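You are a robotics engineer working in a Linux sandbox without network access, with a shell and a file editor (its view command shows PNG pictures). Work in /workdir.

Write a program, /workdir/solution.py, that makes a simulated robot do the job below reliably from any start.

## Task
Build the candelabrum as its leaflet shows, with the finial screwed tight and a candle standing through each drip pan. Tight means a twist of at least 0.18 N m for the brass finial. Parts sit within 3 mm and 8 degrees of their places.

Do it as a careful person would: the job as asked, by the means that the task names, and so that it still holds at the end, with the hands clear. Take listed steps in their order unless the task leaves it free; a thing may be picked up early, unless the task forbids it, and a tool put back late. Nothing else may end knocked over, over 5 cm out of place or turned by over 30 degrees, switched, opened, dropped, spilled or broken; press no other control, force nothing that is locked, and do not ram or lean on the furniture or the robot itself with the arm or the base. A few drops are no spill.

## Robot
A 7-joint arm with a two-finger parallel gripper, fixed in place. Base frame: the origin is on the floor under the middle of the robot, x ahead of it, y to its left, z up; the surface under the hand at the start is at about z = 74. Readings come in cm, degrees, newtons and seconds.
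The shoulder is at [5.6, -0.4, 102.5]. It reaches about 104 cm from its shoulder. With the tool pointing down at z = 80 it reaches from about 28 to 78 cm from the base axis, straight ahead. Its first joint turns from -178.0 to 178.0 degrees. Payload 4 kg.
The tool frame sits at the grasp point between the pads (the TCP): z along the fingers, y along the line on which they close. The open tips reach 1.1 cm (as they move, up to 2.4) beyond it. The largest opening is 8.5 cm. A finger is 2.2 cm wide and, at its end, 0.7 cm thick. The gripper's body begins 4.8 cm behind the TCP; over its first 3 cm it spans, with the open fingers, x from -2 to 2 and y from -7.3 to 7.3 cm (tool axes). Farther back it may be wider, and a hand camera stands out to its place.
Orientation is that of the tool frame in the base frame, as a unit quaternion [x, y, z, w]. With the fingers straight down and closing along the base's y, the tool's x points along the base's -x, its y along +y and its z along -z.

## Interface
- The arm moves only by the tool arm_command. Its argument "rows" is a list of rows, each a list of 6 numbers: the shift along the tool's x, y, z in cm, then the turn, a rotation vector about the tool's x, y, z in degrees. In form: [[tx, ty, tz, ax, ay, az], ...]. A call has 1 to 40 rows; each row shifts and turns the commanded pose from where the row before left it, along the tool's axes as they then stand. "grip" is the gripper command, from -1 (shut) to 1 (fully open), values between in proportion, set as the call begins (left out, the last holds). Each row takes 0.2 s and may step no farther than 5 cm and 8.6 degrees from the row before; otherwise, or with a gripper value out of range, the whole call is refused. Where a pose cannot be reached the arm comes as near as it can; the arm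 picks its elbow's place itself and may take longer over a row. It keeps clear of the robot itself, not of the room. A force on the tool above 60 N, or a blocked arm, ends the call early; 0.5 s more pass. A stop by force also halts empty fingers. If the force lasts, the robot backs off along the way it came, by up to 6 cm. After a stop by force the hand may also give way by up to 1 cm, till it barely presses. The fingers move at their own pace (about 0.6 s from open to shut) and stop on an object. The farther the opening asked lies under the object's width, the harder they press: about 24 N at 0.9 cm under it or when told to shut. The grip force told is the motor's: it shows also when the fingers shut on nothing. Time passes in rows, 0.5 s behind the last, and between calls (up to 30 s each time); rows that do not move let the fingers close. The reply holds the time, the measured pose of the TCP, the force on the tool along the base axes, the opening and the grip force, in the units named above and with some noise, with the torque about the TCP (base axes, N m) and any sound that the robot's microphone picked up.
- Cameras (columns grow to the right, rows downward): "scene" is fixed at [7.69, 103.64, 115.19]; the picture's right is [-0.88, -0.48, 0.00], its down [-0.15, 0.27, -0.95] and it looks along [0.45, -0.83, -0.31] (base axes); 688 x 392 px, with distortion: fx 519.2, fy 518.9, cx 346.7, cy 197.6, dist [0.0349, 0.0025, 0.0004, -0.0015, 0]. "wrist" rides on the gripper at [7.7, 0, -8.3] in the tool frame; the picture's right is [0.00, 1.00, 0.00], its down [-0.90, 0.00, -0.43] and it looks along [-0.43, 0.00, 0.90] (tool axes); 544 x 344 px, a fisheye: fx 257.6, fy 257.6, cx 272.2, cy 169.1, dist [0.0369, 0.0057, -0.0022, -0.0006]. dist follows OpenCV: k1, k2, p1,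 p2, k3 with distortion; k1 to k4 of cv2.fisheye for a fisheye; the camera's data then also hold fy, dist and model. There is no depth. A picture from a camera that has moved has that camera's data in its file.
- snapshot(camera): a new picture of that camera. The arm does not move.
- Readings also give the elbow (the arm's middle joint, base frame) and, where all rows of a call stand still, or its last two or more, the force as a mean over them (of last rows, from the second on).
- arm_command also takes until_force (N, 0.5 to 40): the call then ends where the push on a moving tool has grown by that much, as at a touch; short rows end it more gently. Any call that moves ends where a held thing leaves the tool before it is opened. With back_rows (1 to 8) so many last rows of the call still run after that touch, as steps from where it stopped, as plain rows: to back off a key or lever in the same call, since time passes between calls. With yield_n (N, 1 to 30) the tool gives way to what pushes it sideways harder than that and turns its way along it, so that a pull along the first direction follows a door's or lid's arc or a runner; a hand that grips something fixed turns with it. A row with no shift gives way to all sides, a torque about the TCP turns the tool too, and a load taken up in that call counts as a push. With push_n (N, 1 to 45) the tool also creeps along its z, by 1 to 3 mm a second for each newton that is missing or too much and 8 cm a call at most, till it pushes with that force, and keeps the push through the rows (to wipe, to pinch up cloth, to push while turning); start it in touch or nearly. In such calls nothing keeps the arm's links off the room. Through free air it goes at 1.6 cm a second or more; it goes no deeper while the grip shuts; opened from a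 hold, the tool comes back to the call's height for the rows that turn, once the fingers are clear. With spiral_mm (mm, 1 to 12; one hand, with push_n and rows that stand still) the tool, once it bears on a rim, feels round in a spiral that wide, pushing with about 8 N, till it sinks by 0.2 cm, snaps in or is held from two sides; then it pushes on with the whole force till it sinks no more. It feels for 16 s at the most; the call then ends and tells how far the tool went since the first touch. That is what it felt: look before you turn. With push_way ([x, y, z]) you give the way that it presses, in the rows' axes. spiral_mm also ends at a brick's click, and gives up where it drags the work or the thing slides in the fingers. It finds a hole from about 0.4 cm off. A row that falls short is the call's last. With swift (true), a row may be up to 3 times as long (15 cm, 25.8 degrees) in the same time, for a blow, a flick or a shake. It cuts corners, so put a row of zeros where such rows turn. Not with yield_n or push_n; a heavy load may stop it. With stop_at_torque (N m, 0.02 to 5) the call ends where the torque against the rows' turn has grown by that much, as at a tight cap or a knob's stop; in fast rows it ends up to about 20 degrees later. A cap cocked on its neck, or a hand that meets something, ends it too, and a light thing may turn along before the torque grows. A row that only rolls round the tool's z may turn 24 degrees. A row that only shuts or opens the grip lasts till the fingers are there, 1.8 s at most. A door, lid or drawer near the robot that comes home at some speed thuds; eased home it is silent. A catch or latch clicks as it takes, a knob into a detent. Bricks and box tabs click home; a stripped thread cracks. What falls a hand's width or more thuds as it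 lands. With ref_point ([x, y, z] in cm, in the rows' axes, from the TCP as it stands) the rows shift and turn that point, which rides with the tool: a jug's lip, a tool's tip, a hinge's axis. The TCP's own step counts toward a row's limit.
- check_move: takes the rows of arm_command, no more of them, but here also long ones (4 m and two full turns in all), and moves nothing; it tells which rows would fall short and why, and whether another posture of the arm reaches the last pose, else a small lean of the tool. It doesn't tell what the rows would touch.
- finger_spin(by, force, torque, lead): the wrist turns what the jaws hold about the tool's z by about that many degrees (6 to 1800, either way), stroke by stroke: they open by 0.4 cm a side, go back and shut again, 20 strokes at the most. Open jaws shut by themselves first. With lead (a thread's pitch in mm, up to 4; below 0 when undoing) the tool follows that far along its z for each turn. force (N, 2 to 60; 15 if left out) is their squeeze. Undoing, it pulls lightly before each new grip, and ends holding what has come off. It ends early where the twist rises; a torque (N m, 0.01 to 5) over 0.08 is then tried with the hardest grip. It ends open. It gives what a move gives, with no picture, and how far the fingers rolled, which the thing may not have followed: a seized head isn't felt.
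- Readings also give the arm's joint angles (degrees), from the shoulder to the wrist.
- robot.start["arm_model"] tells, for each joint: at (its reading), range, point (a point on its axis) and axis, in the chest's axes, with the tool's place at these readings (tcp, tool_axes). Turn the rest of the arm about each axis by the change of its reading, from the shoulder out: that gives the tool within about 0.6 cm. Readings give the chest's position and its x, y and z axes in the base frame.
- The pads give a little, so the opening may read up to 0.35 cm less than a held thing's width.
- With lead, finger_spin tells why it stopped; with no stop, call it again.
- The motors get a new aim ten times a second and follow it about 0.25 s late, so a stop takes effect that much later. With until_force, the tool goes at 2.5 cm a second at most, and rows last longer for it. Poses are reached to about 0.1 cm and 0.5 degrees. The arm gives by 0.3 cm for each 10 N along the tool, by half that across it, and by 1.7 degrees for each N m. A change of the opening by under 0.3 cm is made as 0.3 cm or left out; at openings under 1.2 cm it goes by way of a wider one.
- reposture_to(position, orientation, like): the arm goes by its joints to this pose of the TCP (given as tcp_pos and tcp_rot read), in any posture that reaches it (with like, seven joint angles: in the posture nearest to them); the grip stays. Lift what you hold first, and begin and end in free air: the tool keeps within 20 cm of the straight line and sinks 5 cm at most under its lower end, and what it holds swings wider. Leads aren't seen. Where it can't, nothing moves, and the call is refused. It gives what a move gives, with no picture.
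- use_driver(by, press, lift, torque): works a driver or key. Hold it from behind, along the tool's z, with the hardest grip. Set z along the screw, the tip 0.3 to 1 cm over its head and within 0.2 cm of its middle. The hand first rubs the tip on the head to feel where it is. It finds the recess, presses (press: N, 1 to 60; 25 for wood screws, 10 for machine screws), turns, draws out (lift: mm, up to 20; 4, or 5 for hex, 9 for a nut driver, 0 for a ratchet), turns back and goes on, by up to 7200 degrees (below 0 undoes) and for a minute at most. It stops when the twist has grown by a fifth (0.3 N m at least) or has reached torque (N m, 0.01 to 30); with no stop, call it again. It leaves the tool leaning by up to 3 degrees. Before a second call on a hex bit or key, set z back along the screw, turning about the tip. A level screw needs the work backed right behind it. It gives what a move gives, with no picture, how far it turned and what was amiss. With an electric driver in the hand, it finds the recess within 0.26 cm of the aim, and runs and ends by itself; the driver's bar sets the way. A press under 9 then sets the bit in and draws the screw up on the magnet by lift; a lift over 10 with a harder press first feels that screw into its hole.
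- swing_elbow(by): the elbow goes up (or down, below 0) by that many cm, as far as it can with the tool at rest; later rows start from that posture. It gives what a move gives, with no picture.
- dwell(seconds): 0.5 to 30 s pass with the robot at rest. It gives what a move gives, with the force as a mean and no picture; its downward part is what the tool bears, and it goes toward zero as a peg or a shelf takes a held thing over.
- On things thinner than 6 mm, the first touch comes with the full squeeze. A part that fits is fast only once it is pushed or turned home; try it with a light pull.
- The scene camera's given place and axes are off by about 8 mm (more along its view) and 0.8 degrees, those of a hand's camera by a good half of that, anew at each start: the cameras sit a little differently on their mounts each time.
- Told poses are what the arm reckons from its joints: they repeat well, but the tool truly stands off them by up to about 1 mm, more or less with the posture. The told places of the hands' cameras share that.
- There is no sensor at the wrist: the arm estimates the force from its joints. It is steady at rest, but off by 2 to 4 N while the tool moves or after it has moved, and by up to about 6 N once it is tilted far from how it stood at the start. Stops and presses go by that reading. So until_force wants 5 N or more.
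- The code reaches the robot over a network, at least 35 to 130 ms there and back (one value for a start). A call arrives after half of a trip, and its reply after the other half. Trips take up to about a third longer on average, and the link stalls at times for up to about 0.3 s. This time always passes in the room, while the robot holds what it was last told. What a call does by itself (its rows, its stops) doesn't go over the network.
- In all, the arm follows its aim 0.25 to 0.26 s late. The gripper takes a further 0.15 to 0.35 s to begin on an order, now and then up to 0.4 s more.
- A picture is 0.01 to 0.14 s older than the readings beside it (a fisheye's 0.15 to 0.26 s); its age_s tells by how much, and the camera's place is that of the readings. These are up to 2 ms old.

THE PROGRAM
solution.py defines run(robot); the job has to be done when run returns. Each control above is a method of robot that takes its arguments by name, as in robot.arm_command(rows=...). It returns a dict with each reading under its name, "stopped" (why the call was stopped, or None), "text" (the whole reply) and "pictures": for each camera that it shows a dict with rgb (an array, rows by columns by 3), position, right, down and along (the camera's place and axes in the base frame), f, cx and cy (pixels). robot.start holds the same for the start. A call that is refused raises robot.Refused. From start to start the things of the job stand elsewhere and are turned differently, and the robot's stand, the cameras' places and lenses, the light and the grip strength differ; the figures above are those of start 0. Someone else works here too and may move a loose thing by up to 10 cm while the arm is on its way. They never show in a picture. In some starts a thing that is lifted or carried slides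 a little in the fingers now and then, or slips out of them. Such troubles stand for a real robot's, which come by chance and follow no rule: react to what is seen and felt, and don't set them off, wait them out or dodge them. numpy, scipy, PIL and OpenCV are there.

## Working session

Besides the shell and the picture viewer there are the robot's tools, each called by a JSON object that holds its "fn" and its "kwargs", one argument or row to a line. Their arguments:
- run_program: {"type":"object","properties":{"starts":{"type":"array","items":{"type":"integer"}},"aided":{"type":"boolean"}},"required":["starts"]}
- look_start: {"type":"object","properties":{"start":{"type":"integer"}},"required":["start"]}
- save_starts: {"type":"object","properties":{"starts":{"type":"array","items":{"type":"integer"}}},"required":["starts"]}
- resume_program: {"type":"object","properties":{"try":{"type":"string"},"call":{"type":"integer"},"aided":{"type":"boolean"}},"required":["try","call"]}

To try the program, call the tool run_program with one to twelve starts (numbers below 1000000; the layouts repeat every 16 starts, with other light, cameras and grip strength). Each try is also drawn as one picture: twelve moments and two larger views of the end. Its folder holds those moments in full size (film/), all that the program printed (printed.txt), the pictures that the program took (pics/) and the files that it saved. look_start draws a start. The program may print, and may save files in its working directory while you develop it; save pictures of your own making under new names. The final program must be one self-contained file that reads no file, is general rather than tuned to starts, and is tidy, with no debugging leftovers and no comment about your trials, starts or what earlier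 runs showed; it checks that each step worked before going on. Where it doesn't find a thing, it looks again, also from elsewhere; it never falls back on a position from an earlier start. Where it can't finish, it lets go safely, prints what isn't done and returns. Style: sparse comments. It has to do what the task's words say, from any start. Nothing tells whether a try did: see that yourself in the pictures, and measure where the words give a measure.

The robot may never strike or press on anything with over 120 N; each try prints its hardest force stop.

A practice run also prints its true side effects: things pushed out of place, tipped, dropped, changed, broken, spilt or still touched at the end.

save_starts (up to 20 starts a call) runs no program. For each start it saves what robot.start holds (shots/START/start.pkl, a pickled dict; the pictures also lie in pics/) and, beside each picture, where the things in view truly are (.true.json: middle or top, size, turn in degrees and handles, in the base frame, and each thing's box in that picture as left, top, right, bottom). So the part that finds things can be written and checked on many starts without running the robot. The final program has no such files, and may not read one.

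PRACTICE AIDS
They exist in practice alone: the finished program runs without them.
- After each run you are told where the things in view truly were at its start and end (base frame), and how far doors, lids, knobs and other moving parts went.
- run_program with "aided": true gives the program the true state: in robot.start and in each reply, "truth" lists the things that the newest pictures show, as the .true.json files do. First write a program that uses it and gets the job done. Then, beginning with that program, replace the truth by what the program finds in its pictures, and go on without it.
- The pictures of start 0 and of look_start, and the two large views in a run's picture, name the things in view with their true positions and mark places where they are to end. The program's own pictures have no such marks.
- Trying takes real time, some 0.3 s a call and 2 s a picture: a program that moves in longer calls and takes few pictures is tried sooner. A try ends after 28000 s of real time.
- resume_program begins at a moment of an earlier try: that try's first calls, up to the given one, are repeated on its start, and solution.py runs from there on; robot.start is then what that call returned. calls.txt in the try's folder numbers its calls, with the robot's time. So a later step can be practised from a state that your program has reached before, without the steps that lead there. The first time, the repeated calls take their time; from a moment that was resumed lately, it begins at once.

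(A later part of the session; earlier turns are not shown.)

```bash
cd /workdir/src; cat p1_geometry.py p2_parts.py
```

```text
"""Builds the candelabrum: looks with the hand camera, fits models of the parts, plans each grasp and seats it by feel."""
import copy
import functools
import itertools
import os

os.environ.setdefault('OPENBLAS_NUM_THREADS', '1')

import cv2
import numpy as np
from scipy import ndimage
from scipy.interpolate import CubicSpline
from scipy.optimize import linear_sum_assignment
from scipy.spatial import ConvexHull, cKDTree
from scipy.spatial.transform import Rotation

cv2.setNumThreads(1)
UP = np.array([0.0, 0.0, 1.0])


class Trouble(Exception):
    """A step did not work; the leads are places to look at before trying again."""

    def __init__(self, message, leads=()):
        super().__init__(message)
        self.leads = list(leads)


class Refusal(Trouble):
    """The robot declined a move and stands where it stood."""


# ---------------------------------------------------------------- poses

def unit(v):
    v = np.asarray(v, float)
    return v / (np.linalg.norm(v, axis=-1, keepdims=True) + 1e-12)


def pose(at=(0, 0, 0), axes=np.eye(3)):
    T = np.eye(4)
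    T[:3, :3], T[:3, 3] = axes, at
    return T


def turn(x=0.0, y=0.0, z=0.0):
    return pose(axes=Rotation.from_rotvec([x, y, z], degrees=True).as_matrix())


def shift(x=0.0, y=0.0, z=0.0):
    return pose((x, y, z))


def inverse(T):
    return np.linalg.inv(T)


def apply(T, points):
    return np.asarray(points, float) @ T[:3, :3].T + T[:3, 3]


def axes_from(z, x):
    z = unit(z)
    x = unit(np.asarray(x, float) - z * np.dot(x, z))
    return np.column_stack([x, np.cross(z, x), z])


def heading(degrees):
    return np.array([np.cos(np.radians(degrees)), np.sin(np.radians(degrees)), 0.0])


def bearing(v):
    return float(np.degrees(np.arctan2(v[1], v[0])))


def angle_between(a, b):
    return float(np.degrees(np.arccos(np.clip(unit(a) @ unit(b), -1, 1))))


def rotation_between(A, B):
    return Rotation.from_matrix(B[:3, :3] @ A[:3, :3].T).as_rotvec(degrees=True)


def gap(A, B):
    return float(np.linalg.norm(A[:3, 3] - B[:3, 3])), float(np.linalg.norm(rotation_between(A, B)))


def blend(A, B, t):
    spin = turn(*(t * rotation_between(A, B)))
    return pose(A[:3, 3] + t * (B[:3, 3] - A[:3, 3]), spin[:3, :3] @ A[:3, :3])


def spun(T, rotation, about):
    return pose(about) @ turn(*rotation) @ pose(-np.asarray(about, float)) @ T


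def raised(T, height):
    return shift(z=height) @ T


# ---------------------------------------------------------------- meshes

def loft(rings, closed=False):
    rings = np.asarray(rings, float)
    count, n = rings.shape[:2]
    faces = []
    for i in range(count if closed else count - 1):
        for j in range(n):
            a, b = i * n + j, i * n + (j + 1) % n
            c, d = (i + 1) % count * n + (j + 1) % n, (i + 1) % count * n + j
            faces += [(a, b, c), (a, c, d)]
    if not closed:
        last = (count - 1) * n
        for j in range(1, n - 1):
            faces += [(0, j + 1, j), (last, last + j, last + j + 1)]
    return rings.reshape(-1, 3), np.array(faces)


def lathe(profile, sides=32, closed=False, at=np.eye(4)):
    a = (np.arange(sides) + 0.5) * 2 * np.pi / sides
    grow = 2 ** 0.5 if sides == 4 else np.pi / sides / np.sin(np.pi / sides)
    rings = [np.c_[r * grow * np.cos(a), r * grow * np.sin(a), np.full(sides, z)] for r, z in profile]
    return loft(apply(at, rings), closed)


def block(low, high, at=np.eye(4)):
    (x0, y0, z0), (x1, y1, z1) = low, high
    return loft(apply(at, [[(x0, y0, z), (x1, y0, z), (x1, y1, z), (x0, y1, z)] for z in (z0, z1)]))


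def pipe(path, radius, sides=12):
    a = np.arange(sides)[:, None] * 2 * np.pi / sides
    side = np.array([0.0, 1.0, 0.0])
    along = unit(np.gradient(path, axis=0))
    return loft([p + radius * (np.cos(a) * side + np.sin(a) * np.cross(t, side)) for p, t in zip(path, along)])


def square(x, y, z, half):
    return np.array([(x - half, y - half, z), (x + half, y - half, z), (x + half, y + half, z), (x - half, y + half, z)])


def circle(x, y, z, radius, sides=24):
    return np.array([heading(a) * radius + (x, y, z) for a in np.arange(sides) * 360 / sides])


class Shape:
    """A mesh with its edges; marks are (loop, facing) pairs for the mouths of holes."""

    def __init__(self, pieces, marks=(), crease=40):
        starts = np.cumsum([0] + [len(v) for v, _ in pieces])
        self.vertices = np.vstack([v for v, _ in pieces])
        self.corners = self.vertices[np.vstack([f + s for (_, f), s in zip(pieces, starts)])]
        a, b, c = self.corners.transpose(1, 0, 2)
        self.normals = unit(np.cross(b - a, c - a))
        self.areas = np.linalg.norm(np.cross(b - a, c - a), axis=1) / 2
        shared = {}
        for k, face in enumerate(np.vstack([f + s for (_, f), s in zip(pieces, starts)])):
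            for i in range(3):
                shared.setdefault(tuple(sorted((face[i], face[i - 1]))), []).append(k)
        ends = [self.vertices[list(edge)] for edge in shared]
        sides = [self.normals[faces] for faces in shared.values()]
        sharp = [n @ m < np.cos(np.radians(crease)) for n, m in sides]
        for loop, facing in marks:
            ends += [np.array([loop[i - 1], loop[i]]) for i in range(len(loop))]
            sides += [np.array([facing, facing], float)] * len(loop)
            sharp += [True] * len(loop)
        self.ends, self.sides, self.sharp = np.array(ends), np.array(sides), np.array(sharp)
        self.middle = (self.vertices.min(0) + self.vertices.max(0)) / 2
        self.radius = np.linalg.norm(self.vertices - self.middle, axis=1).max()

    def skin(self, spacing):
        rng = np.random.default_rng(0)
        count = int(self.areas.sum() / spacing ** 2 * 8) + 1
        faces = rng.choice(len(self.areas), count, p=self.areas / self.areas.sum())
        points = np.einsum('nk,nkd->nd', rng.dirichlet([0.6] * 3, count), self.corners[faces])
        points = np.vstack([self.vertices, points])
        return points[np.unique(np.floor(points / spacing).astype(int), axis=0, return_index=True)[1]]

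    def depth(self, eye, rays):
        """How far along each ray from eye the first face lies, in units of the ray."""
        corners = self.corners - eye
        offset = np.einsum('nd,nd->n', corners[:, 0], self.normals)
        facing = offset < -1e-9
        result = np.full(len(rays), np.inf)
        aim = self.middle - eye
        near = np.linalg.norm(np.cross(unit(rays), aim), axis=1) <= self.radius
        if facing.any() and near.any():
            a, b, c = corners[facing].transpose(1, 0, 2)
            d = rays[near]
            hit = (d @ np.cross(a, b).T <= 0) & (d @ np.cross(b, c).T <= 0) & (d @ np.cross(c, a).T <= 0)
            slope = np.minimum(d @ self.normals[facing].T, -1e-12)
            result[near] = np.where(hit, offset[facing] / slope, np.inf).min(1)
        return result

    def outline(self, eye, spacing):
        """Points on the edges that may show from eye: place, direction, outward normal, whether on the silhouette."""
        middle = self.ends.mean(1)
        sight = unit(eye - middle)
        facing = np.einsum('nkd,nd->nk', self.sides, sight)
        rim = (facing[:, 0] > 0) != (facing[:, 1] > 0)
        span = self.ends[:, 1] - self.ends[:, 0]
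        seen = np.linalg.norm(np.cross(span, sight), axis=1)
        use = (rim | self.sharp & (facing.min(1) > 0.15)) & (seen > np.minimum(0.4 * np.linalg.norm(span, axis=1), 0.2))
        index = np.flatnonzero(use)
        if not len(index):
            return np.zeros((0, 3)), np.zeros((0, 3)), np.zeros((0, 3)), np.zeros(0, bool)
        total = np.cumsum(seen[index])
        marks = np.arange(spacing / 2, total[-1], spacing)
        which = np.searchsorted(total, marks)
        edge = index[which]
        t = 1 - (total[which] - marks) / seen[edge]
        points = self.ends[edge, 0] + span[edge] * t[:, None]
        return points, unit(span[edge]), unit(self.sides[edge].sum(1)), rim[edge]


# ---------------------------------------------------------------- the parts

TABLE = 74.0
CUP, SOCKET, PEG = 8.22, 1.96, 2.3


def spread(points, count):
    """So many of the points, each as far as can be from those before it."""
    chosen, distance = [], np.linalg.norm(points - points.mean(0), axis=1)
    for _ in range(count):
        chosen.append(points[np.argmax(distance)])
        distance = np.minimum(distance if len(chosen) > 1 else np.inf, np.linalg.norm(points - chosen[-1], axis=1))
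    return np.array(chosen)


class Kind:
    """A sort of part, modelled upright. Fold is its symmetry about its axis, 0 for round; rests are the tilts it can lie at."""

    def __init__(self, name, material, shape, anchor, fold=0, painted=None):
        self.name, self.material, self.shape, self.fold = name, material, shape, fold
        self.anchor = np.array(anchor, float)
        self.skin = shape.skin(0.45 if shape.radius < 8 else 0.7)
        self.probes = spread(self.skin if painted is None else self.skin[painted(self.skin)], 64)
        self.landmarks = spread(self.skin, 24)
        self.hull = shape.vertices[ConvexHull(shape.vertices).vertices]
        volumes = np.linalg.det(shape.corners)
        self.balance = volumes @ shape.corners.sum(1) / 4 / volumes.sum()
        tilts = np.arange(-1, 182)
        ups = np.c_[-np.sin(np.radians(tilts)), np.zeros(len(tilts)), np.cos(np.radians(tilts))]
        height = ((self.balance - self.hull) @ ups.T).max(0)
        self.rests = tilts[1:-1][(height == ndimage.minimum_filter1d(height, 9))[1:-1]]


def arm_shape():
    bends = [(0.4, 0.72), (1.3, 1.01), (2.3, 0.71), (3.3, -0.06), (4.3, -0.97), (5.3, -1.42), (6.3, -1.46), (7.25, -1.08),
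             (7.96, -0.26), (8.18, 0.7)]
    path = CubicSpline(np.linspace(0, 1, 10), [(x, 0, z) for x, z in bends])
    return Shape([lathe([(0.26, -PEG), (0.4, 0.25 - PEG), (0.4, 0.01)], 4),
                  block((-0.55, -0.55, 0), (0.55, 0.55, 1.4)),
                  pipe(path(np.linspace(0, 1, 22)), 0.44),
                  lathe([(0.73, 0.57), (1.44, 1.2), (1.44, 3.8), (1.17, 3.8), (1.17, 1.4)], at=shift(CUP))], crease=60)


def bead_shape(profile, bore, crease=30):
    return Shape([lathe(profile)], [(circle(0, 0, profile[-1][1], bore), UP), (circle(0, 0, 0, bore), -UP)], crease)


BASE = Kind('marble base', 'marble', Shape([
    block((-6.25, -6.25, 0), (6.25, 6.25, 2.78)),
    lathe([(4.17, 2.78), (4.17, 3.1), (2.63, 3.23), (1.85, 4.3)], 40),
    lathe([(0.41, 4.3), (0.41, 17.2), (0.24, 17.83)], 4),
    lathe([(0.3, 17.83), (0.3, 19.29), (0.19, 19.4)], 12)], crease=60),
    (0, 0, 2.0), 4, lambda p: np.hypot(p[:, 0], p[:, 1]) > 5.5)
STEM = Kind('stem', 'blue', bead_shape(
    [(1.75, 0), (1.7, 0.1), (1.2, 1.13), (2.46, 3.4), (2.46, 4.95), (1.56, 6.13), (1.37, 6.6)], 0.6), (0, 0, 3.9))
HUB = Kind('hub', 'brass', Shape(
    [lathe([(2.9, 0), (2.9, 3.2)], 48)],
    [(square(*heading(a)[:2] * SOCKET, 3.2, 0.42), UP) for a in (0, 90, 180, 270)]
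    + [(square(0, 0, 3.2, 0.42), UP), (square(0, 0, 0, 0.42), -UP)]), (0, 0, 1.6), 4)
ARM = Kind('arm', 'brass', arm_shape(), (CUP, 0, 2.3), 1)
CROWN = Kind('crown', 'blue', bead_shape([(1.15, 0), (1.15, 1.75), (2.52, 2.2), (2.52, 3.05), (1.0, 4)], 0.58), (0, 0, 2.6))
FINIAL = Kind('finial', 'brass', Shape(
    [lathe([(0.85, 0), (0.85, 0.42), (0.68, 0.65), (1.15, 1.1), (1.37, 1.7), (1.37, 2.5), (1.05, 3.3), (0.45, 4.05), (0.03, 4.4)], 24)],
    [(circle(0, 0, 0, 0.3, 12), -UP)], 80), (0, 0, 2.1))
PAN = Kind('drip pan', 'glass', Shape(
    [lathe([(1.8, 0), (1.8, 0.8), (2.77, 1.25), (2.77, 2.1), (2.62, 2.1), (2.62, 1.4), (1.15, 1.0), (1.15, 0.7), (1.6, 0.7), (1.6, 0)],
           closed=True)], crease=95), (0, 0, 1.2))
CANDLE = Kind('candle', 'wax', Shape(
    [lathe([(0.87, 0), (1.03, 0.2), (1.03, 9.7), (0.8, 10.47), (0.14, 10.6)], 24)], crease=80), (0, 0, 6.0))
RACK = Kind('rack', 'teak', Shape(
    [block((-2.55, -11.5, 0), (18.45, 11.5, 0.75)), block((-1.92, -11, 0.75), (1.92, 11, 3.3)),
     block((15.27, -11, 0.75), (17.65, 11, 3.95))], [(square(16.47, y, 3.95, 0.42), UP) for y in (-9, -3, 3, 9)]), (8, 0, 1.0), 1)
RACK.skin = RACK.skin[cKDTree(np.c_[[0] * 4, [-9, -3, 3, 9]]).query(RACK.skin[:, :2])[0] > 1.55]
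RACK.skin = RACK.skin[cKDTree(np.c_[[16.47] * 4, [-9, -3, 3, 9]]).query(RACK.skin[:, :2])[0] > 1.05]
FIXTURES = (BASE, RACK)


class Thing:
    """One part in the room. Leeway tells how far its pose may be wrong: three shifts and three turns."""

    def __init__(self, kind, place=np.eye(4)):
        self.kind, self.shape, self.pose = kind, kind.shape, place
        self.riders = []
        self.matches, self.quality = [], 0.0
        self.allow()

    def allow(self, leeway=(1, 1, 1, 10, 10, 10), axes=np.eye(3), about=None):
        self.leeway, self.leeway_axes = np.array(leeway, float), axes
        self.hinge = self.kind.anchor if about is None else apply(inverse(self.pose), about)
        return self

    @property
    def pivot(self):
        return apply(self.pose, self.hinge)

    @property
    def centre(self):
        return apply(self.pose, self.kind.anchor)

    @property
    def tilt(self):
        return angle_between(self.pose[:3, 2], UP)

    @property
    def bottom(self):
        return apply(self.pose, self.kind.hull)[:, 2].min()

    @property
    def group(self):
        return [self, *self.riders]

    def put(self, place):
        move = place @ inverse(self.pose)
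        for rider in self.riders:
            rider.pose = move @ rider.pose
        self.pose = place

    def copy(self, place):
        twin = Thing(self.kind, self.pose)
        twin.riders = [Thing(rider.kind, rider.pose) for rider in self.riders]
        twin.put(place)
        return twin


# ---------------------------------------------------------------- the hand's bulk

def tip_reach(opening):
    return np.sqrt(5.71 ** 2 - (opening / 2 - 0.49) ** 2) - 3.2


def finger_boxes(opening):
    """Corners of the boxes that hold the finger on the tool's +y side."""
    side, tip = opening / 2, tip_reach(opening)
    return [((-1.12, side, tip - 3.9), (1.12, side + 1.45, tip)),
            ((-2.05, side - 0.1, tip - 6.0), (2.05, side + 3.2, tip - 3.7)),
            ((-2.05, 0.0, -7.8), (2.05, max(side + 3.2, 6.2), -4.7)),
            ((-2.05, max(side - 2.2, 0.0), -4.7), (2.05, side + 3.2, max(tip - 5.3, -4.6)))]


@functools.lru_cache(64)
def finger_screen(opening):
    return Shape([block(low, high, turn(z=a)) for low, high in finger_boxes(opening) for a in (0, 180)])
```

```bash
cd /workdir/src; cat p3_vision.py
```

```text
# ---------------------------------------------------------------- pictures

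CAMERA = pose((7.7, 0, -8.3), np.column_stack([(0, 1, 0), (-0.9026, 0, -0.4305), (-0.4305, 0, 0.9026)]))


def ramp(values, low, high):
    return np.clip((values - low) / (high - low), 0, 1).astype(np.float32)


def sample(image, pixels):
    grid = np.asarray(pixels, np.float32).reshape(-1, 2)
    rows = -(-max(len(grid), 1) // 1024)
    padded = np.zeros((rows * 1024, 2), np.float32)
    padded[:len(grid)] = grid
    values = cv2.remap(image, padded.reshape(rows, 1024, 2), None, cv2.INTER_LINEAR, borderMode=cv2.BORDER_REPLICATE)
    return values.reshape(rows * 1024, -1)[:len(grid)].reshape(pixels.shape[:-1] + image.shape[2:])


class Lens:
    """A camera's optics, and the correction of its told place that the pictures reveal."""

    def __init__(self, picture):
        self.focal = np.array([picture['f'], picture['fy']], float)
        self.centre = np.array([picture['cx'], picture['cy']], float)
        self.dist = np.array(picture['dist'], float)
        self.fisheye = picture['model'] == 'fisheye'
        self.size = np.array(picture['rgb'].shape[1::-1])
        self.error = np.eye(4)
        self.masks = {}
        grid = np.dstack(np.meshgrid(*map(np.arange, self.size))).reshape(-1, 1, 2).astype(float)
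        matrix = np.array([[self.focal[0], 0, self.centre[0]], [0, self.focal[1], self.centre[1]], [0, 0, 1]])
        flat = (cv2.fisheye if self.fisheye else cv2).undistortPoints(grid, matrix, self.dist)[:, 0]
        self.rays = unit(np.c_[flat, np.ones(len(flat))]).reshape(self.size[1], self.size[0], 3).astype(np.float32)

    def project(self, points):
        xy, z = points[..., :2], points[..., 2:]
        if self.fisheye:
            radius = np.linalg.norm(xy, axis=-1, keepdims=True) + 1e-9
            theta = np.minimum(np.arctan2(radius, z), 1.5)
            flat = xy / radius * theta * np.polyval([*self.dist[::-1], 1], theta ** 2)
        else:
            k1, k2, p1, p2 = self.dist[:4]
            flat = xy / np.maximum(z, 1e-3)
            square_radius = (flat ** 2).sum(-1, keepdims=True)
            flat = flat * (1 + k1 * square_radius + k2 * square_radius ** 2 + 2 * flat @ [[p2], [p1]])
            flat += square_radius * [p2, p1]
        return flat * self.focal + self.centre

    def hand_mask(self, opening):
        """The pixels that show the fingers or lie outside the lens's circle."""
        key = round(opening, 1)
        if key not in self.masks:
            grid = np.dstack(np.meshgrid(*map(np.arange, self.size)))[::2, ::2]
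            mount = CAMERA @ self.error
            rays = self.rays[::2, ::2] @ mount[:3, :3].T
            mask = ~self.covers(grid, -1) | [np.isfinite(finger_screen(key).depth(mount[:3, 3], row)) for row in rays]
            self.masks[key] = cv2.resize(mask.astype(np.uint8), tuple(map(int, self.size)), interpolation=cv2.INTER_NEAREST)
        return self.masks[key]

    def covers(self, pixels, margin=3):
        within = ((pixels > margin) & (pixels < self.size - 1 - margin)).all(-1)
        if self.fisheye:
            within &= np.linalg.norm(pixels - self.centre, axis=-1) < 1.06 * self.focal[0] - margin
        return within


class View:
    """One picture with its camera's place, the hand in it and how much each pixel looks like each material."""

    def __init__(self, picture, lens, opening, wood=None):
        self.lens = lens
        axes = np.column_stack([picture['right'], picture['down'], picture['along']])
        self.told = pose(picture['position'], Rotation.from_matrix(axes).as_matrix())
        self.tool = self.told @ inverse(CAMERA)
        self.opening = opening
        self.rgb = np.asarray(picture['rgb'])
        self.wood = self.wood_tint() if wood is None else wood
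        self.load = None
        self.maps = {}

    @property
    def camera(self):
        return self.told @ self.lens.error

    @property
    def eye(self):
        return self.camera[:3, 3]

    def moved_to(self, tool):
        other = copy.copy(self)
        other.tool, other.told = tool, tool @ CAMERA
        return other

    def project(self, points):
        return self.lens.project(apply(inverse(self.camera), points))

    def rays(self, pixels):
        return unit(sample(self.lens.rays, np.asarray(pixels)) @ self.camera[:3, :3].T)

    def onto(self, pixels, height):
        rays = self.rays(pixels)
        return self.eye + rays * (height - self.eye[2]) / np.minimum(rays[..., 2:], -1e-3)

    def shows(self, thing):
        return self.lens.covers(self.project(apply(thing.pose, thing.kind.landmarks)), 8).mean() > 0.15

    def cover(self, things, grow=0):
        """The pixels that the things, or the hand for None, take up."""
        mask = np.zeros(self.rgb.shape[:2], np.uint8)
        for thing in [*things, self.load] if None in things and self.load else things:
            if thing is None:
                mask |= self.lens.hand_mask(self.opening)
            elif self.lens.covers(self.project(apply(thing.pose, thing.kind.hull)), -40).any():
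                corners = apply(thing.pose, thing.shape.corners)
                front = ((self.eye - corners[:, 0]) * (thing.shape.normals @ thing.pose[:3, :3].T)).sum(1) > 0
                for triangle in np.int32(np.round(self.project(corners[front]) * 8)):
                    cv2.fillConvexPoly(mask, triangle, 1, shift=3)
        return cv2.dilate(mask, cv2.getStructuringElement(cv2.MORPH_ELLIPSE, (2 * grow + 1,) * 2)) > 0

    def tints(self):
        logs = np.log(cv2.GaussianBlur(self.rgb.astype(np.float32), (0, 0), 0.7) + 6)
        return logs[..., 0] - logs[..., 1], logs[..., 1] - logs[..., 2], logs[..., 1]

    def wood_tint(self):
        red, yellow, light = self.tints()
        likely = (red > 0.15) & (red < 0.55) & (yellow > 0.2) & (yellow < 0.8) & (light > np.percentile(light, 50))
        return np.array([np.median(channel[likely]) for channel in (red, yellow)]) if likely.any() else np.array([0.33, 0.45])

    @staticmethod
    def table_light(red, yellow, light):
        return np.percentile(np.r_[light[(np.abs(red) < 0.1) & (np.abs(yellow) < 0.15)], 4.0], 75)

    def material(self, name):
        if name not in self.maps:
            red, yellow, light = self.tints()
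            red, yellow = red - self.wood[0], yellow - self.wood[1]
            lit = ramp(light, 2.9, 3.4)
            self.maps[name] = np.uint8(255 * {
                'brass': lambda: ramp(yellow - 0.25 * np.maximum(red, 0), 0.08, 0.4),
                'wax': lambda: ramp(yellow - 0.25 * np.maximum(red, 0), 0.08, 0.4),
                'blue': lambda: ramp(-yellow - 0.5 * red, 0.35, 0.9),
                'glass': lambda: ramp(-red, 0.08, 0.3) * ramp(yellow, -0.9, -0.65) * lit,
                'marble': lambda: ramp(-yellow - red, 0.15, 0.55) * ramp(yellow, -0.9, -0.65) * lit,
                'teak': lambda: ramp(red - 0.3 * np.maximum(yellow, 0), 0.05, 0.18) * ramp(-yellow, -0.5, -0.3),
                'wood': lambda: ramp(-np.abs(red - 0.02), -0.14, -0.08) * ramp(-np.abs(yellow - 0.04), -0.24, -0.14)
                * ramp(light - self.table_light(red, yellow, light), -0.75, -0.55),
            }[name]())
        return self.maps[name].astype(np.float32) / 255

    def hidden(self, points, things, slack=0.06, hand=True):
        """Which points lie behind the hand or any of the things."""
        screens = [(thing.shape, thing.pose) for thing in things]
        if hand:
            screens.append((finger_screen(round(self.opening, 1)), self.tool))
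        hidden = np.zeros(len(points), bool)
        for shape, place in screens:
            back = inverse(place)
            eye = apply(back, self.eye)
            rays = apply(back, points) - eye
            hidden |= shape.depth(eye, rays) < 1 - slack / np.linalg.norm(rays, axis=1)
        return hidden


# ---------------------------------------------------------------- fitting models to edges

class Edges:
    """The picture edges nearest to a thing's outline in one view."""

    def __init__(self, thing, view, others, reach):
        eye = apply(inverse(thing.pose), view.eye)
        scale = view.lens.focal[0] / np.linalg.norm(thing.shape.middle - eye)
        spacing = max(3.0 / scale, thing.shape.radius / 30)
        local, along, outward, rim = thing.shape.outline(eye, spacing)
        along, outward = along @ thing.pose[:3, :3].T, outward @ thing.pose[:3, :3].T
        points = apply(thing.pose, local)
        pixels = view.project(points)
        across = unit((view.project(points + 0.01 * along) - pixels)[:, ::-1] * [1, -1])
        across *= np.sign(((view.project(points + 0.01 * outward) - pixels) * across).sum(1) + 1e-12)[:, None]
        keep = ~view.hidden(points + 0.02 * outward, [thing], hand=False)
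        self.whole = keep.sum()
        keep &= view.lens.covers(pixels, reach + 3)
        aside = unit(np.cross(along, points - view.eye)) * 2.0 / scale
        others = [*others, view.load] if view.load and view.load is not thing else others
        for side in (aside, -aside):
            keep[keep] = ~view.hidden(points[keep] + side[keep], others, 0.25)
        self.thing, self.view = thing, view
        self.local, self.pixels, self.across, self.rim = local[keep], pixels[keep], across[keep], rim[keep]
        self.search(reach)

    def search(self, reach):
        steps = np.arange(-reach - 2, reach + 2.01, 0.5)
        lines = self.pixels[:, None] + self.across[:, None] * steps[:, None]
        sideways = self.across[:, None, ::-1] * [1, -1]
        rgb = self.view.rgb.astype(np.float32)
        colours = sum(sample(rgb, lines + k * sideways) for k in (-1, 0, 1)) / 3
        slope = np.linalg.norm(colours[:, 4:] - colours[:, :-4], axis=2)[:, 1:-1]
        slope /= np.sqrt(colours.mean((1, 2)) + 20)[:, None]
        likeness = sample(self.view.material(self.thing.kind.material), lines)
        drop = (likeness[:, :-6] - likeness[:, 6:]) * self.rim[:, None]
        offsets = steps[3:-3]
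        peak = (slope[:, 1:-1] >= slope[:, :-2]) & (slope[:, 1:-1] > slope[:, 2:])
        merit = np.minimum(slope / 4, 1) ** 0.7 * np.clip(1 + 2.5 * drop, 0.3, None) * np.exp(-0.5 * (offsets / reach) ** 2)
        best = np.argmax(merit[:, 1:-1] * peak, axis=1) + 1
        rows = np.arange(len(best))
        before, top, after = (slope[rows, best + k] for k in (-1, 0, 1))
        offset = offsets[best] + 0.25 * np.clip((before - after) / np.minimum(before - 2 * top + after, -1e-6), -1, 1)
        self.target = self.pixels + self.across * offset[:, None]
        self.weight = ramp(top, 0.6, 2.5) * peak[rows, best - 1]
        self.contrast = drop[:, len(offsets) // 2]

    def residuals(self):
        return ((self.target - self.view.project(apply(self.thing.pose, self.local))) * self.across).sum(1)

    def slopes(self, pivot):
        """How the residuals fall with a small move of the thing, and with one of the camera."""
        camera = self.view.camera
        points = apply(self.thing.pose, self.local)
        seen = apply(inverse(camera), points)
        project = self.view.lens.project
        gain = np.column_stack([((project(seen + step) - project(seen)) * self.across).sum(1) for step in 1e-3 * np.eye(3)]) * 1e3
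        world = gain @ camera[:3, :3].T
        degree = np.pi / 180
        return np.c_[world, np.cross(points - pivot, world) * degree], -np.c_[gain, np.cross(seen, gain) * degree]


def tukey(residuals, limit):
    return np.clip(1 - (residuals / limit) ** 2, 0, 1) ** 2


def fit(things, views, others=(), reaches=(6, 4, 2.5, 2), calibrate=None):
    """Moves the things, as far as their leeway allows, till their outlines lie on the edges in the views."""
    count = 6 * len(things) + 6
    begun = [(thing.pose.copy(), thing.pivot) for thing in things]
    everything = list(dict.fromkeys(member for thing in (*things, *others) for member in thing.group))
    for reach in reaches:
        found = [(k, Edges(member, view, [other for other in everything if other is not member], reach))
                 for k, thing in enumerate(things) for member in thing.group for view in views if view.shows(member)]
        found = [(k, edges) for k, edges in found if len(edges.local) > 5]
        for _ in range(3):
            normal, pull = np.eye(count) * 1e-6, np.zeros(count)
            for k, edges in found:
                residuals = edges.residuals()
                own, camera = edges.slopes(things[k].pivot)
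                weight = edges.weight * tukey(residuals, 0.3 + 0.7 * reach) / (1 + len(residuals) / 100)
                slopes = np.c_[own, camera * (edges.view.lens is calibrate)]
                slots = np.r_[6 * k:6 * k + 6, count - 6:count]
                normal[np.ix_(slots, slots)] += slopes.T @ (slopes * weight[:, None])
                pull[slots] += slopes.T @ (weight * residuals)
            for k, (thing, (start, pivot)) in enumerate(zip(things, begun)):
                frame = np.kron(np.eye(2), thing.leeway_axes)
                stiffness = frame @ np.diag(1 / np.square(thing.leeway)) @ frame.T
                normal[6 * k:6 * k + 6, 6 * k:6 * k + 6] += stiffness
                pull[6 * k:6 * k + 6] -= stiffness @ np.r_[thing.pivot - pivot, rotation_between(start, thing.pose)]
            if calibrate:
                stiffness = 1 / np.square([0.5, 0.5, 1.0, 0.6, 0.6, 0.6])
                normal[-6:, -6:] += np.diag(stiffness)
                pull[-6:] -= stiffness * np.r_[calibrate.error[:3, 3], rotation_between(np.eye(4), calibrate.error)]
            step = np.linalg.solve(normal, pull).reshape(-1, 6)
            for thing, move in zip(things, step):
                thing.put(pose(move[:3]) @ spun(thing.pose, move[3:], thing.pivot))
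            if calibrate:
                calibrate.error = calibrate.error @ pose(step[-1, :3]) @ turn(*step[-1, 3:])
    for k, thing in enumerate(things):
        thing.matches = [edges for j, edges in found if j == k]
        thing.doubt = np.sqrt(np.diag(np.linalg.inv(normal[6 * k:6 * k + 6, 6 * k:6 * k + 6])))
    return [agreement(thing.matches) for thing in things]


def agreement(matches):
    """The share of the outline that lies on an edge."""
    total = sum(len(edges.local) for edges in matches)
    return sum((np.minimum(2 * edges.weight, 1) * tukey(edges.residuals(), 2.0)).sum() for edges in matches) / (total + 10)
```

```bash
cd /workdir/src; cat p35_find.py
```

```text
# ---------------------------------------------------------------- finding parts

class Bench:
    """The table top as the views show it: its outline, its bare places and whatever stands on it besides the parts."""

    def __init__(self, views, middle):
        steps = np.arange(-80, 80.5, 1.0)
        self.cells = np.stack(np.meshgrid(middle[0] + steps, middle[1] + steps, [TABLE], indexing='ij'), -1)[:, :, 0]
        self.views = views
        wood, seen, _ = self.votes(self.cells, [])
        solid = ndimage.binary_opening(wood > 0.6 * seen + 0.1, iterations=3)
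        labels, count = ndimage.label(solid)
        if not count:
            raise Trouble('no table in view')
        top = labels == np.argmax(np.bincount(labels[solid]))
        self.outline = cv2.boxPoints(cv2.minAreaRect(np.float32(self.cells[top][:, :2])))
        self.clutter, self.explained = np.zeros((0, 3)), []

    @classmethod
    def unknown(cls):
        bench = cls.__new__(cls)
        bench.clutter = np.array([[0.0, 0.0, 0.0]])
        return bench

    def inside(self, points, margin=0.0):
        corner, sides = self.outline[1], self.outline[[0, 2]] - self.outline[1]
        along = (points[..., :2] - corner) @ unit(sides).T
        return ((along > margin) & (along < np.linalg.norm(sides, axis=1) - margin)).all(-1)

    def votes(self, points, things):
        """In how many views there is bare table behind each point, in how many it shows at all, and in how many paper."""
        total = np.zeros(points.shape[:-1] + (3,), np.float32)
        for view in self.views:
            seen = ~view.cover([None], 5) & ~view.cover(things, 3)
            pixels = view.project(points)
            steep = unit(points - view.eye)[..., 2] < -0.3
            wood, paper = (cv2.blur(view.material(name), (3, 3)) for name in ('wood', 'marble'))
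            layers = np.dstack([wood, np.ones_like(wood), np.minimum(2 * paper, 1 - wood)]) * seen[..., None]
            total += sample(layers, pixels) * (view.lens.covers(pixels) & steep)[..., None]
        return np.moveaxis(total, -1, 0)

    def survey_clutter(self, things):
        """Takes for clutter whatever neither these things nor those given before explain."""
        self.explained += [Thing(member.kind, member.pose) for thing in things for member in thing.group]
        wood, seen, paper = self.votes(self.cells, self.explained)
        taken = (wood < np.maximum(0.6 * (seen - paper), 0.5)) & (seen > 0.9) & self.inside(self.cells, 2)
        taken = ndimage.binary_fill_holes(ndimage.binary_closing(ndimage.binary_opening(taken), np.ones((5, 5))))
        levels = np.arange(0, 29.0)
        wood, seen, _ = self.votes(self.cells[taken][:, None] + levels[:, None] * UP, [])
        filled = ndimage.uniform_filter1d(wood, 3, axis=1) < np.maximum(0.4 * seen, 0.8)
        carved = np.zeros(taken.shape)
        carved[taken] = np.cumprod(filled | (levels < 3), axis=1).sum(1)
        self.heights = ndimage.maximum_filter(carved, 7) * taken
        labels, count = ndimage.label(taken)
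        for area in (labels == k + 1 for k in range(count)):
            self.heights[area] = np.minimum(self.heights[area], np.percentile(carved[area], 75) + 1)
            if area.sum() > 300 and np.median(carved[area]) > 20:
                self.heights[area] = np.minimum(self.heights[area], self.leaning_board(self.cells[area]))
        layers = self.heights[..., None] > levels
        i, j, k = np.nonzero(layers & ~ndimage.binary_erosion(layers, border_value=0))
        self.clutter = self.cells[i, j] + (k[:, None] + 1) * UP

    def leaning_board(self, cells):
        """The heights over a footprint if the views agree that a printed board leans back from its near edge."""
        ahead = unit(cells.mean(0) * [1, 1, 0])
        best = (0.0, np.full(len(cells), np.inf))
        ways = [heading(bearing(ahead) + a) for a in np.arange(-60, 60.5, 1)]
        back = max(ways, key=lambda way: (cells @ way < np.percentile(cells @ way, 1) + 1.5).sum())
        foot = np.percentile(cells @ back, 1) - 0.5
        middle = np.median(cells[cells @ back < foot + 2.5], axis=0)
        middle += back * (foot - middle @ back)
        across, up = (grid.reshape(-1, 1) for grid in np.meshgrid(np.arange(-14, 14, 0.7), np.arange(2, 16, 0.7)))
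        greys = []
        for view in self.views:
            light = cv2.GaussianBlur(view.tints()[2], (0, 0), 2.0)
            greys.append(np.where(view.cover([None], 8), np.nan, light - cv2.GaussianBlur(light, (0, 0), 10)).astype(np.float32))
        for lean, offset in itertools.product(np.arange(0, 50, 3), np.arange(-1.5, 1.1, 0.5)):
            slope = back * np.sin(np.radians(lean)) + UP * np.cos(np.radians(lean))
            points = middle + offset * back + across * np.cross(UP, back) + up * slope
            pixels = [view.project(points) for view in self.views]
            shades = np.array([np.where(view.lens.covers(at), sample(grey, at), np.nan) for view, grey, at in zip(self.views, greys, pixels)])
            counts, shades = np.isfinite(shades).sum(0), np.nan_to_num(shades)
            match = (shades.sum(0) ** 2 - (shades ** 2).sum(0)).sum() / (((counts - 1) * (shades ** 2).sum(0)).sum() + 1)
            if match > max(best[0], 0.7):
                best = (match, (cells @ back - foot - offset + 1.5) / np.tan(np.radians(max(lean - 3, 1))))
        return best[1]


class Evidence:
    """How much places in space look like a material over several views, leaving out what known things explain."""

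    def __init__(self, views, material, known):
        alike = ('brass', 'wax', 'marble') if material in ('brass', 'wax') else (material, 'marble')
        masked = [member for thing in known for member in thing.group if member.kind.material in alike]
        self.views, self.maps = views, []
        for view in views:
            seen = (~view.cover([None], 5) & ~view.cover(masked, 2)).astype(np.float32)
            sharp = cv2.dilate(view.material(material) * seen, cv2.getStructuringElement(cv2.MORPH_CROSS, (3, 3)))
            soft = np.exp(-cv2.distanceTransform(np.uint8(sharp < 0.6), cv2.DIST_L2, 3) / 7) * seen
            self.maps.append(cv2.GaussianBlur(np.dstack([sharp * seen, seen, np.maximum(soft, sharp * seen)]), (0, 0), 0.8))

    def best_views(self, point, count):
        merit = []
        for view, both in zip(self.views, self.maps):
            pixels = view.project(point + np.vstack([np.eye(3), -np.eye(3)]) * 2)
            merit.append((sample(both, pixels)[:, 1] * view.lens.covers(pixels)).mean() / np.linalg.norm(point - view.eye) ** 2)
        return [k for k in np.argsort(merit)[::-1][:count] if merit[k] > 0.15 * max(merit)]

    def __call__(self, points, chosen=None, soft=False):
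        total = np.zeros(points.shape[:-1] + (3,), np.float32)
        for k in range(len(self.views)) if chosen is None else chosen:
            pixels = self.views[k].project(points)
            total += sample(self.maps[k], pixels) * self.views[k].lens.covers(pixels)[..., None]
        return (total[..., 2 * soft] + 0.08) / (total[..., 1] + 0.25)

    def peaks(self, bench, middle, reach, heights, blur):
        steps = np.arange(-reach, reach + 0.5, 1.0)
        grid = np.stack(np.meshgrid(middle[0] + steps, middle[1] + steps, TABLE + np.array(heights), indexing='ij'), -1)
        values = ndimage.gaussian_filter(self(grid) ** 2, (blur, blur, min(blur, 0.7)), mode='nearest')
        top = (values == ndimage.maximum_filter(values, (5, 5, 9))) & (values > 0.12)
        top &= (np.linalg.norm(grid[..., :2] - middle[:2], axis=-1) <= reach) & bench.inside(grid, -2)
        return grid[top][np.argsort(-values[top])]


TIDY, FALLEN, PERCHED = range(3)
SLOT = TABLE + 1.2


def attitudes(kind, disorder):
    """The ways in which a part may be turned."""
    if kind is ARM:
        resting = [(turn(z=yaw) @ turn(x=roll))[:3, :3] for roll in (0, 84, -84) for yaw in range(0, 360, 6)]
        return np.r_[resting, Rotation.random(3000, random_state=0).as_matrix()]
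    tilts = range(0, 181, 15) if disorder == PERCHED else kind.rests if disorder or kind is FINIAL else [0]
    upright = np.arange(0, 360 / kind.fold, 7.5) if kind.fold and kind is not HUB else [0]
    return np.array([(turn(z=yaw) @ turn(y=tilt))[:3, :3] for tilt in tilts
                     for yaw in (upright if tilt in (0, 180) else np.arange(0, 360, 15))])


def guesses(kind, evidence, anchor, disorder):
    """Poses near the anchor whose points look most like the part's material."""
    rng = np.random.default_rng(0)
    chosen = evidence.best_views(anchor, 5)
    probes, hull = kind.probes - kind.anchor, kind.hull - kind.anchor
    free = kind is ARM or disorder == PERCHED
    floor = SLOT if kind is CANDLE and not disorder else TABLE

    def judge(axes, places, count, soft):
        resting = floor - (axes[:, 2] @ hull.T).min(1)
        places[:, 2] = np.clip(places[:, 2], resting, resting + (30 if disorder == PERCHED else 2.0 * free))
        return evidence(places[:, None] + probes[:count] @ axes.transpose(0, 2, 1), chosen, soft).mean(1)

    axes = attitudes(kind, disorder)
    places = np.tile(anchor, (len(axes), 1))
    order = np.argsort(-judge(axes, places, 24, True))[:80 if free else 24]
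    axes, places = axes[order], places[order]
    for size in (1.0, 0.8, 0.6, 0.5, 0.4, 0.3, 0.2, 0.15):
        tries = 160 // len(axes) + 14
        spins = rng.normal(size=(len(axes), tries, 3)) * size * np.radians([12, 12, 12] if free else [0, 0, 8])
        steps = rng.normal(size=(len(axes), tries, 3)) * size * (1.5 if kind in FIXTURES else 0.6)
        spins[:, 0] = steps[:, 0] = 0
        new_axes = Rotation.from_rotvec(spins.reshape(-1, 3)).as_matrix() @ np.repeat(axes, tries, 0)
        new_places = np.repeat(places, tries, 0) + steps.reshape(-1, 3)
        scores = judge(new_axes, new_places, 32 if size > 0.5 else 64, size > 0.35).reshape(-1, tries)
        best = scores.argmax(1) + tries * np.arange(len(axes))
        best = best[np.argsort(-scores.ravel()[best])[:max(len(best) * 3 // 4, min(len(best), 6))]]
        axes, places, scores = new_axes[best], new_places[best], scores.ravel()[best]
    kept = []
    for frame, place, score in zip(axes, places, scores):
        guess = pose(place - frame @ kind.anchor, frame)
        if score > max(0.3, 0.8 * scores[0]) and all(unlike(kind, guess, other) for other in kept):
            kept.append(guess)
    if kind is RACK:
        kept = [spun(guess, (0, 0, yaw), apply(guess, kind.anchor)) for guess in kept[:1] for yaw in (0, 90, 180, 270)]
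    elif disorder and kind is not ARM:
        kept = kept[:2] + [spun(guess, 180 * guess[:3, 1], apply(guess, kind.anchor)) for guess in kept[:2]]
    return kept[:4], [evidence.views[k] for k in chosen]


def unlike(kind, A, B):
    return angle_between(A[:3, 2], B[:3, 2]) > 20 or kind is ARM and gap(A, B)[1] > 20


def loosen(thing, slack=1.0):
    """Sets a part down as it must be resting, and gives it the leeway that is left."""
    kind = thing.kind
    if kind is CANDLE and thing.tilt < 15 and abs(thing.bottom - SLOT) < 0.6:
        thing.put(raised(thing.pose, SLOT - thing.pose[2, 3]))
        return thing.allow([slack, slack, 0.05, 1.5, 1.5, 1])
    rest = kind.rests[np.argmin(np.abs(kind.rests - thing.tilt))]
    if kind not in FIXTURES and (kind is ARM or abs(rest - thing.tilt) > 8 or thing.bottom > TABLE + 0.4):
        return thing.allow(np.repeat([slack, 10 * slack], 3))
    level = rest in (0, 180)
    if level:
        axes = axes_from(UP * np.sign(thing.pose[2, 2]), thing.pose[:3, 0])
        thing.put(pose(thing.centre - axes @ kind.anchor, axes))
    thing.put(raised(thing.pose, TABLE - thing.bottom))
    return thing.allow([slack, slack, 0.03, 0.1, 0.1, 10 * slack] if level else [slack, slack, 0.1, 4, 4, 10 * slack])


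def turn_hub(hub, views):
    """Turns a hub about its axis till its sockets lie on the darkest spots."""
    yaws = np.arange(-45, 45, 3)
    spots = np.array([[heading(yaw + a) * SOCKET + 3.2 * UP for a in (0, 90, 180, 270)] for yaw in yaws])
    points = apply(hub.pose, spots.reshape(-1, 3))
    light = np.zeros(len(points))
    for view in views:
        pixels = view.project(points)
        seen = view.lens.covers(pixels) & ~view.hidden(points + 0.1 * hub.pose[:3, 2], [hub])
        if seen.sum() > 20:
            shade = sample(view.tints()[2], pixels)
            light += np.where(seen, shade - np.median(shade[seen]), 0)
    if light.any():
        hub.pose = hub.pose @ turn(z=yaws[np.argmin(light.reshape(-1, 4).sum(1))])


def refit(thing, views, others, slack=0.5, reaches=(6, 4, 2.5, 2)):
    """Fits a loose part to the views anew and tells how well it matches."""
    fit([loosen(thing, slack)], views, others, reaches)
    if thing.kind is HUB:
        turn_hub(thing, views)
        fit([loosen(thing, slack)], views, others, (2.5, 2))
    thing.quality = quality(thing)
    return thing.quality


def quality(thing):
    """How well a fitted part matches the pictures in outline and in colour, from 0 to 1."""
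    if not thing.matches:
        return 0.0
    contrast = np.concatenate([edges.contrast[edges.rim] for edges in thing.matches])
    return agreement(thing.matches) * float(ramp(np.clip(contrast, 0, 0.5).sum() / (len(contrast) + 5), 0.0, 0.25)) ** 0.5


def overlaps(thing, others):
    return any(other.kind not in FIXTURES and np.linalg.norm(other.centre - thing.centre) < 1.8
               for owner in others for other in owner.group)


def find(like, views, known, bench, middle, reach, count=1, disorder=TIDY):
    """The best matches for a part like the given one within reach of a place, the best first."""
    kind = like.kind
    evidence = Evidence(views, kind.material, known)
    heights = {BASE: [2.5], RACK: [1.0], PAN: [1.2], CANDLE: [1, 2] if disorder else [6, 7, 8, 9]}.get(kind, range(1, 8))
    blur = {BASE: 4.0, RACK: 6.0, PAN: 1.6, HUB: 1.5}.get(kind, 0.8)
    found = []
    for anchor in evidence.peaks(bench, middle, reach, range(1, 26) if disorder == PERCHED else heights, blur)[:2 * count + 3]:
        poses, near = guesses(kind, evidence, anchor, disorder)
        if like.riders:
            poses = [min((place @ turn(z=a) for a in range(0, 360, 90)), key=lambda T: gap(T, like.pose)[1]) for place in poses]
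        things = [like.copy(place) for place in poses]
        for thing in things:
            refit(thing, near, known, 1.0, (9, 6, 4, 2.5) if kind in FIXTURES else (4, 2.5))
        found += sorted(things, key=lambda thing: -thing.quality)[:1]
    kept = []
    for thing in sorted(found, key=lambda thing: -thing.quality):
        if kind in FIXTURES or not overlaps(thing, [*known, *kept]):
            kept.append(thing)
    return kept


def calibrate(lens, base, views, others):
    """Corrects the hand camera's told place by how the base looks from several sides."""
    start, results = base.pose, []
    for depth in (0, -1.5, 1.5):
        lens.error = shift(z=depth)
        base.put(start)
        results.append((fit([loosen(base)], views, others, (12, 9, 6, 4, 2.5, 2), lens)[0], lens.error, base.pose))
    match, lens.error, place = max(results, key=lambda result: result[0])
    base.put(place)
    lens.masks.clear()
    return match
```

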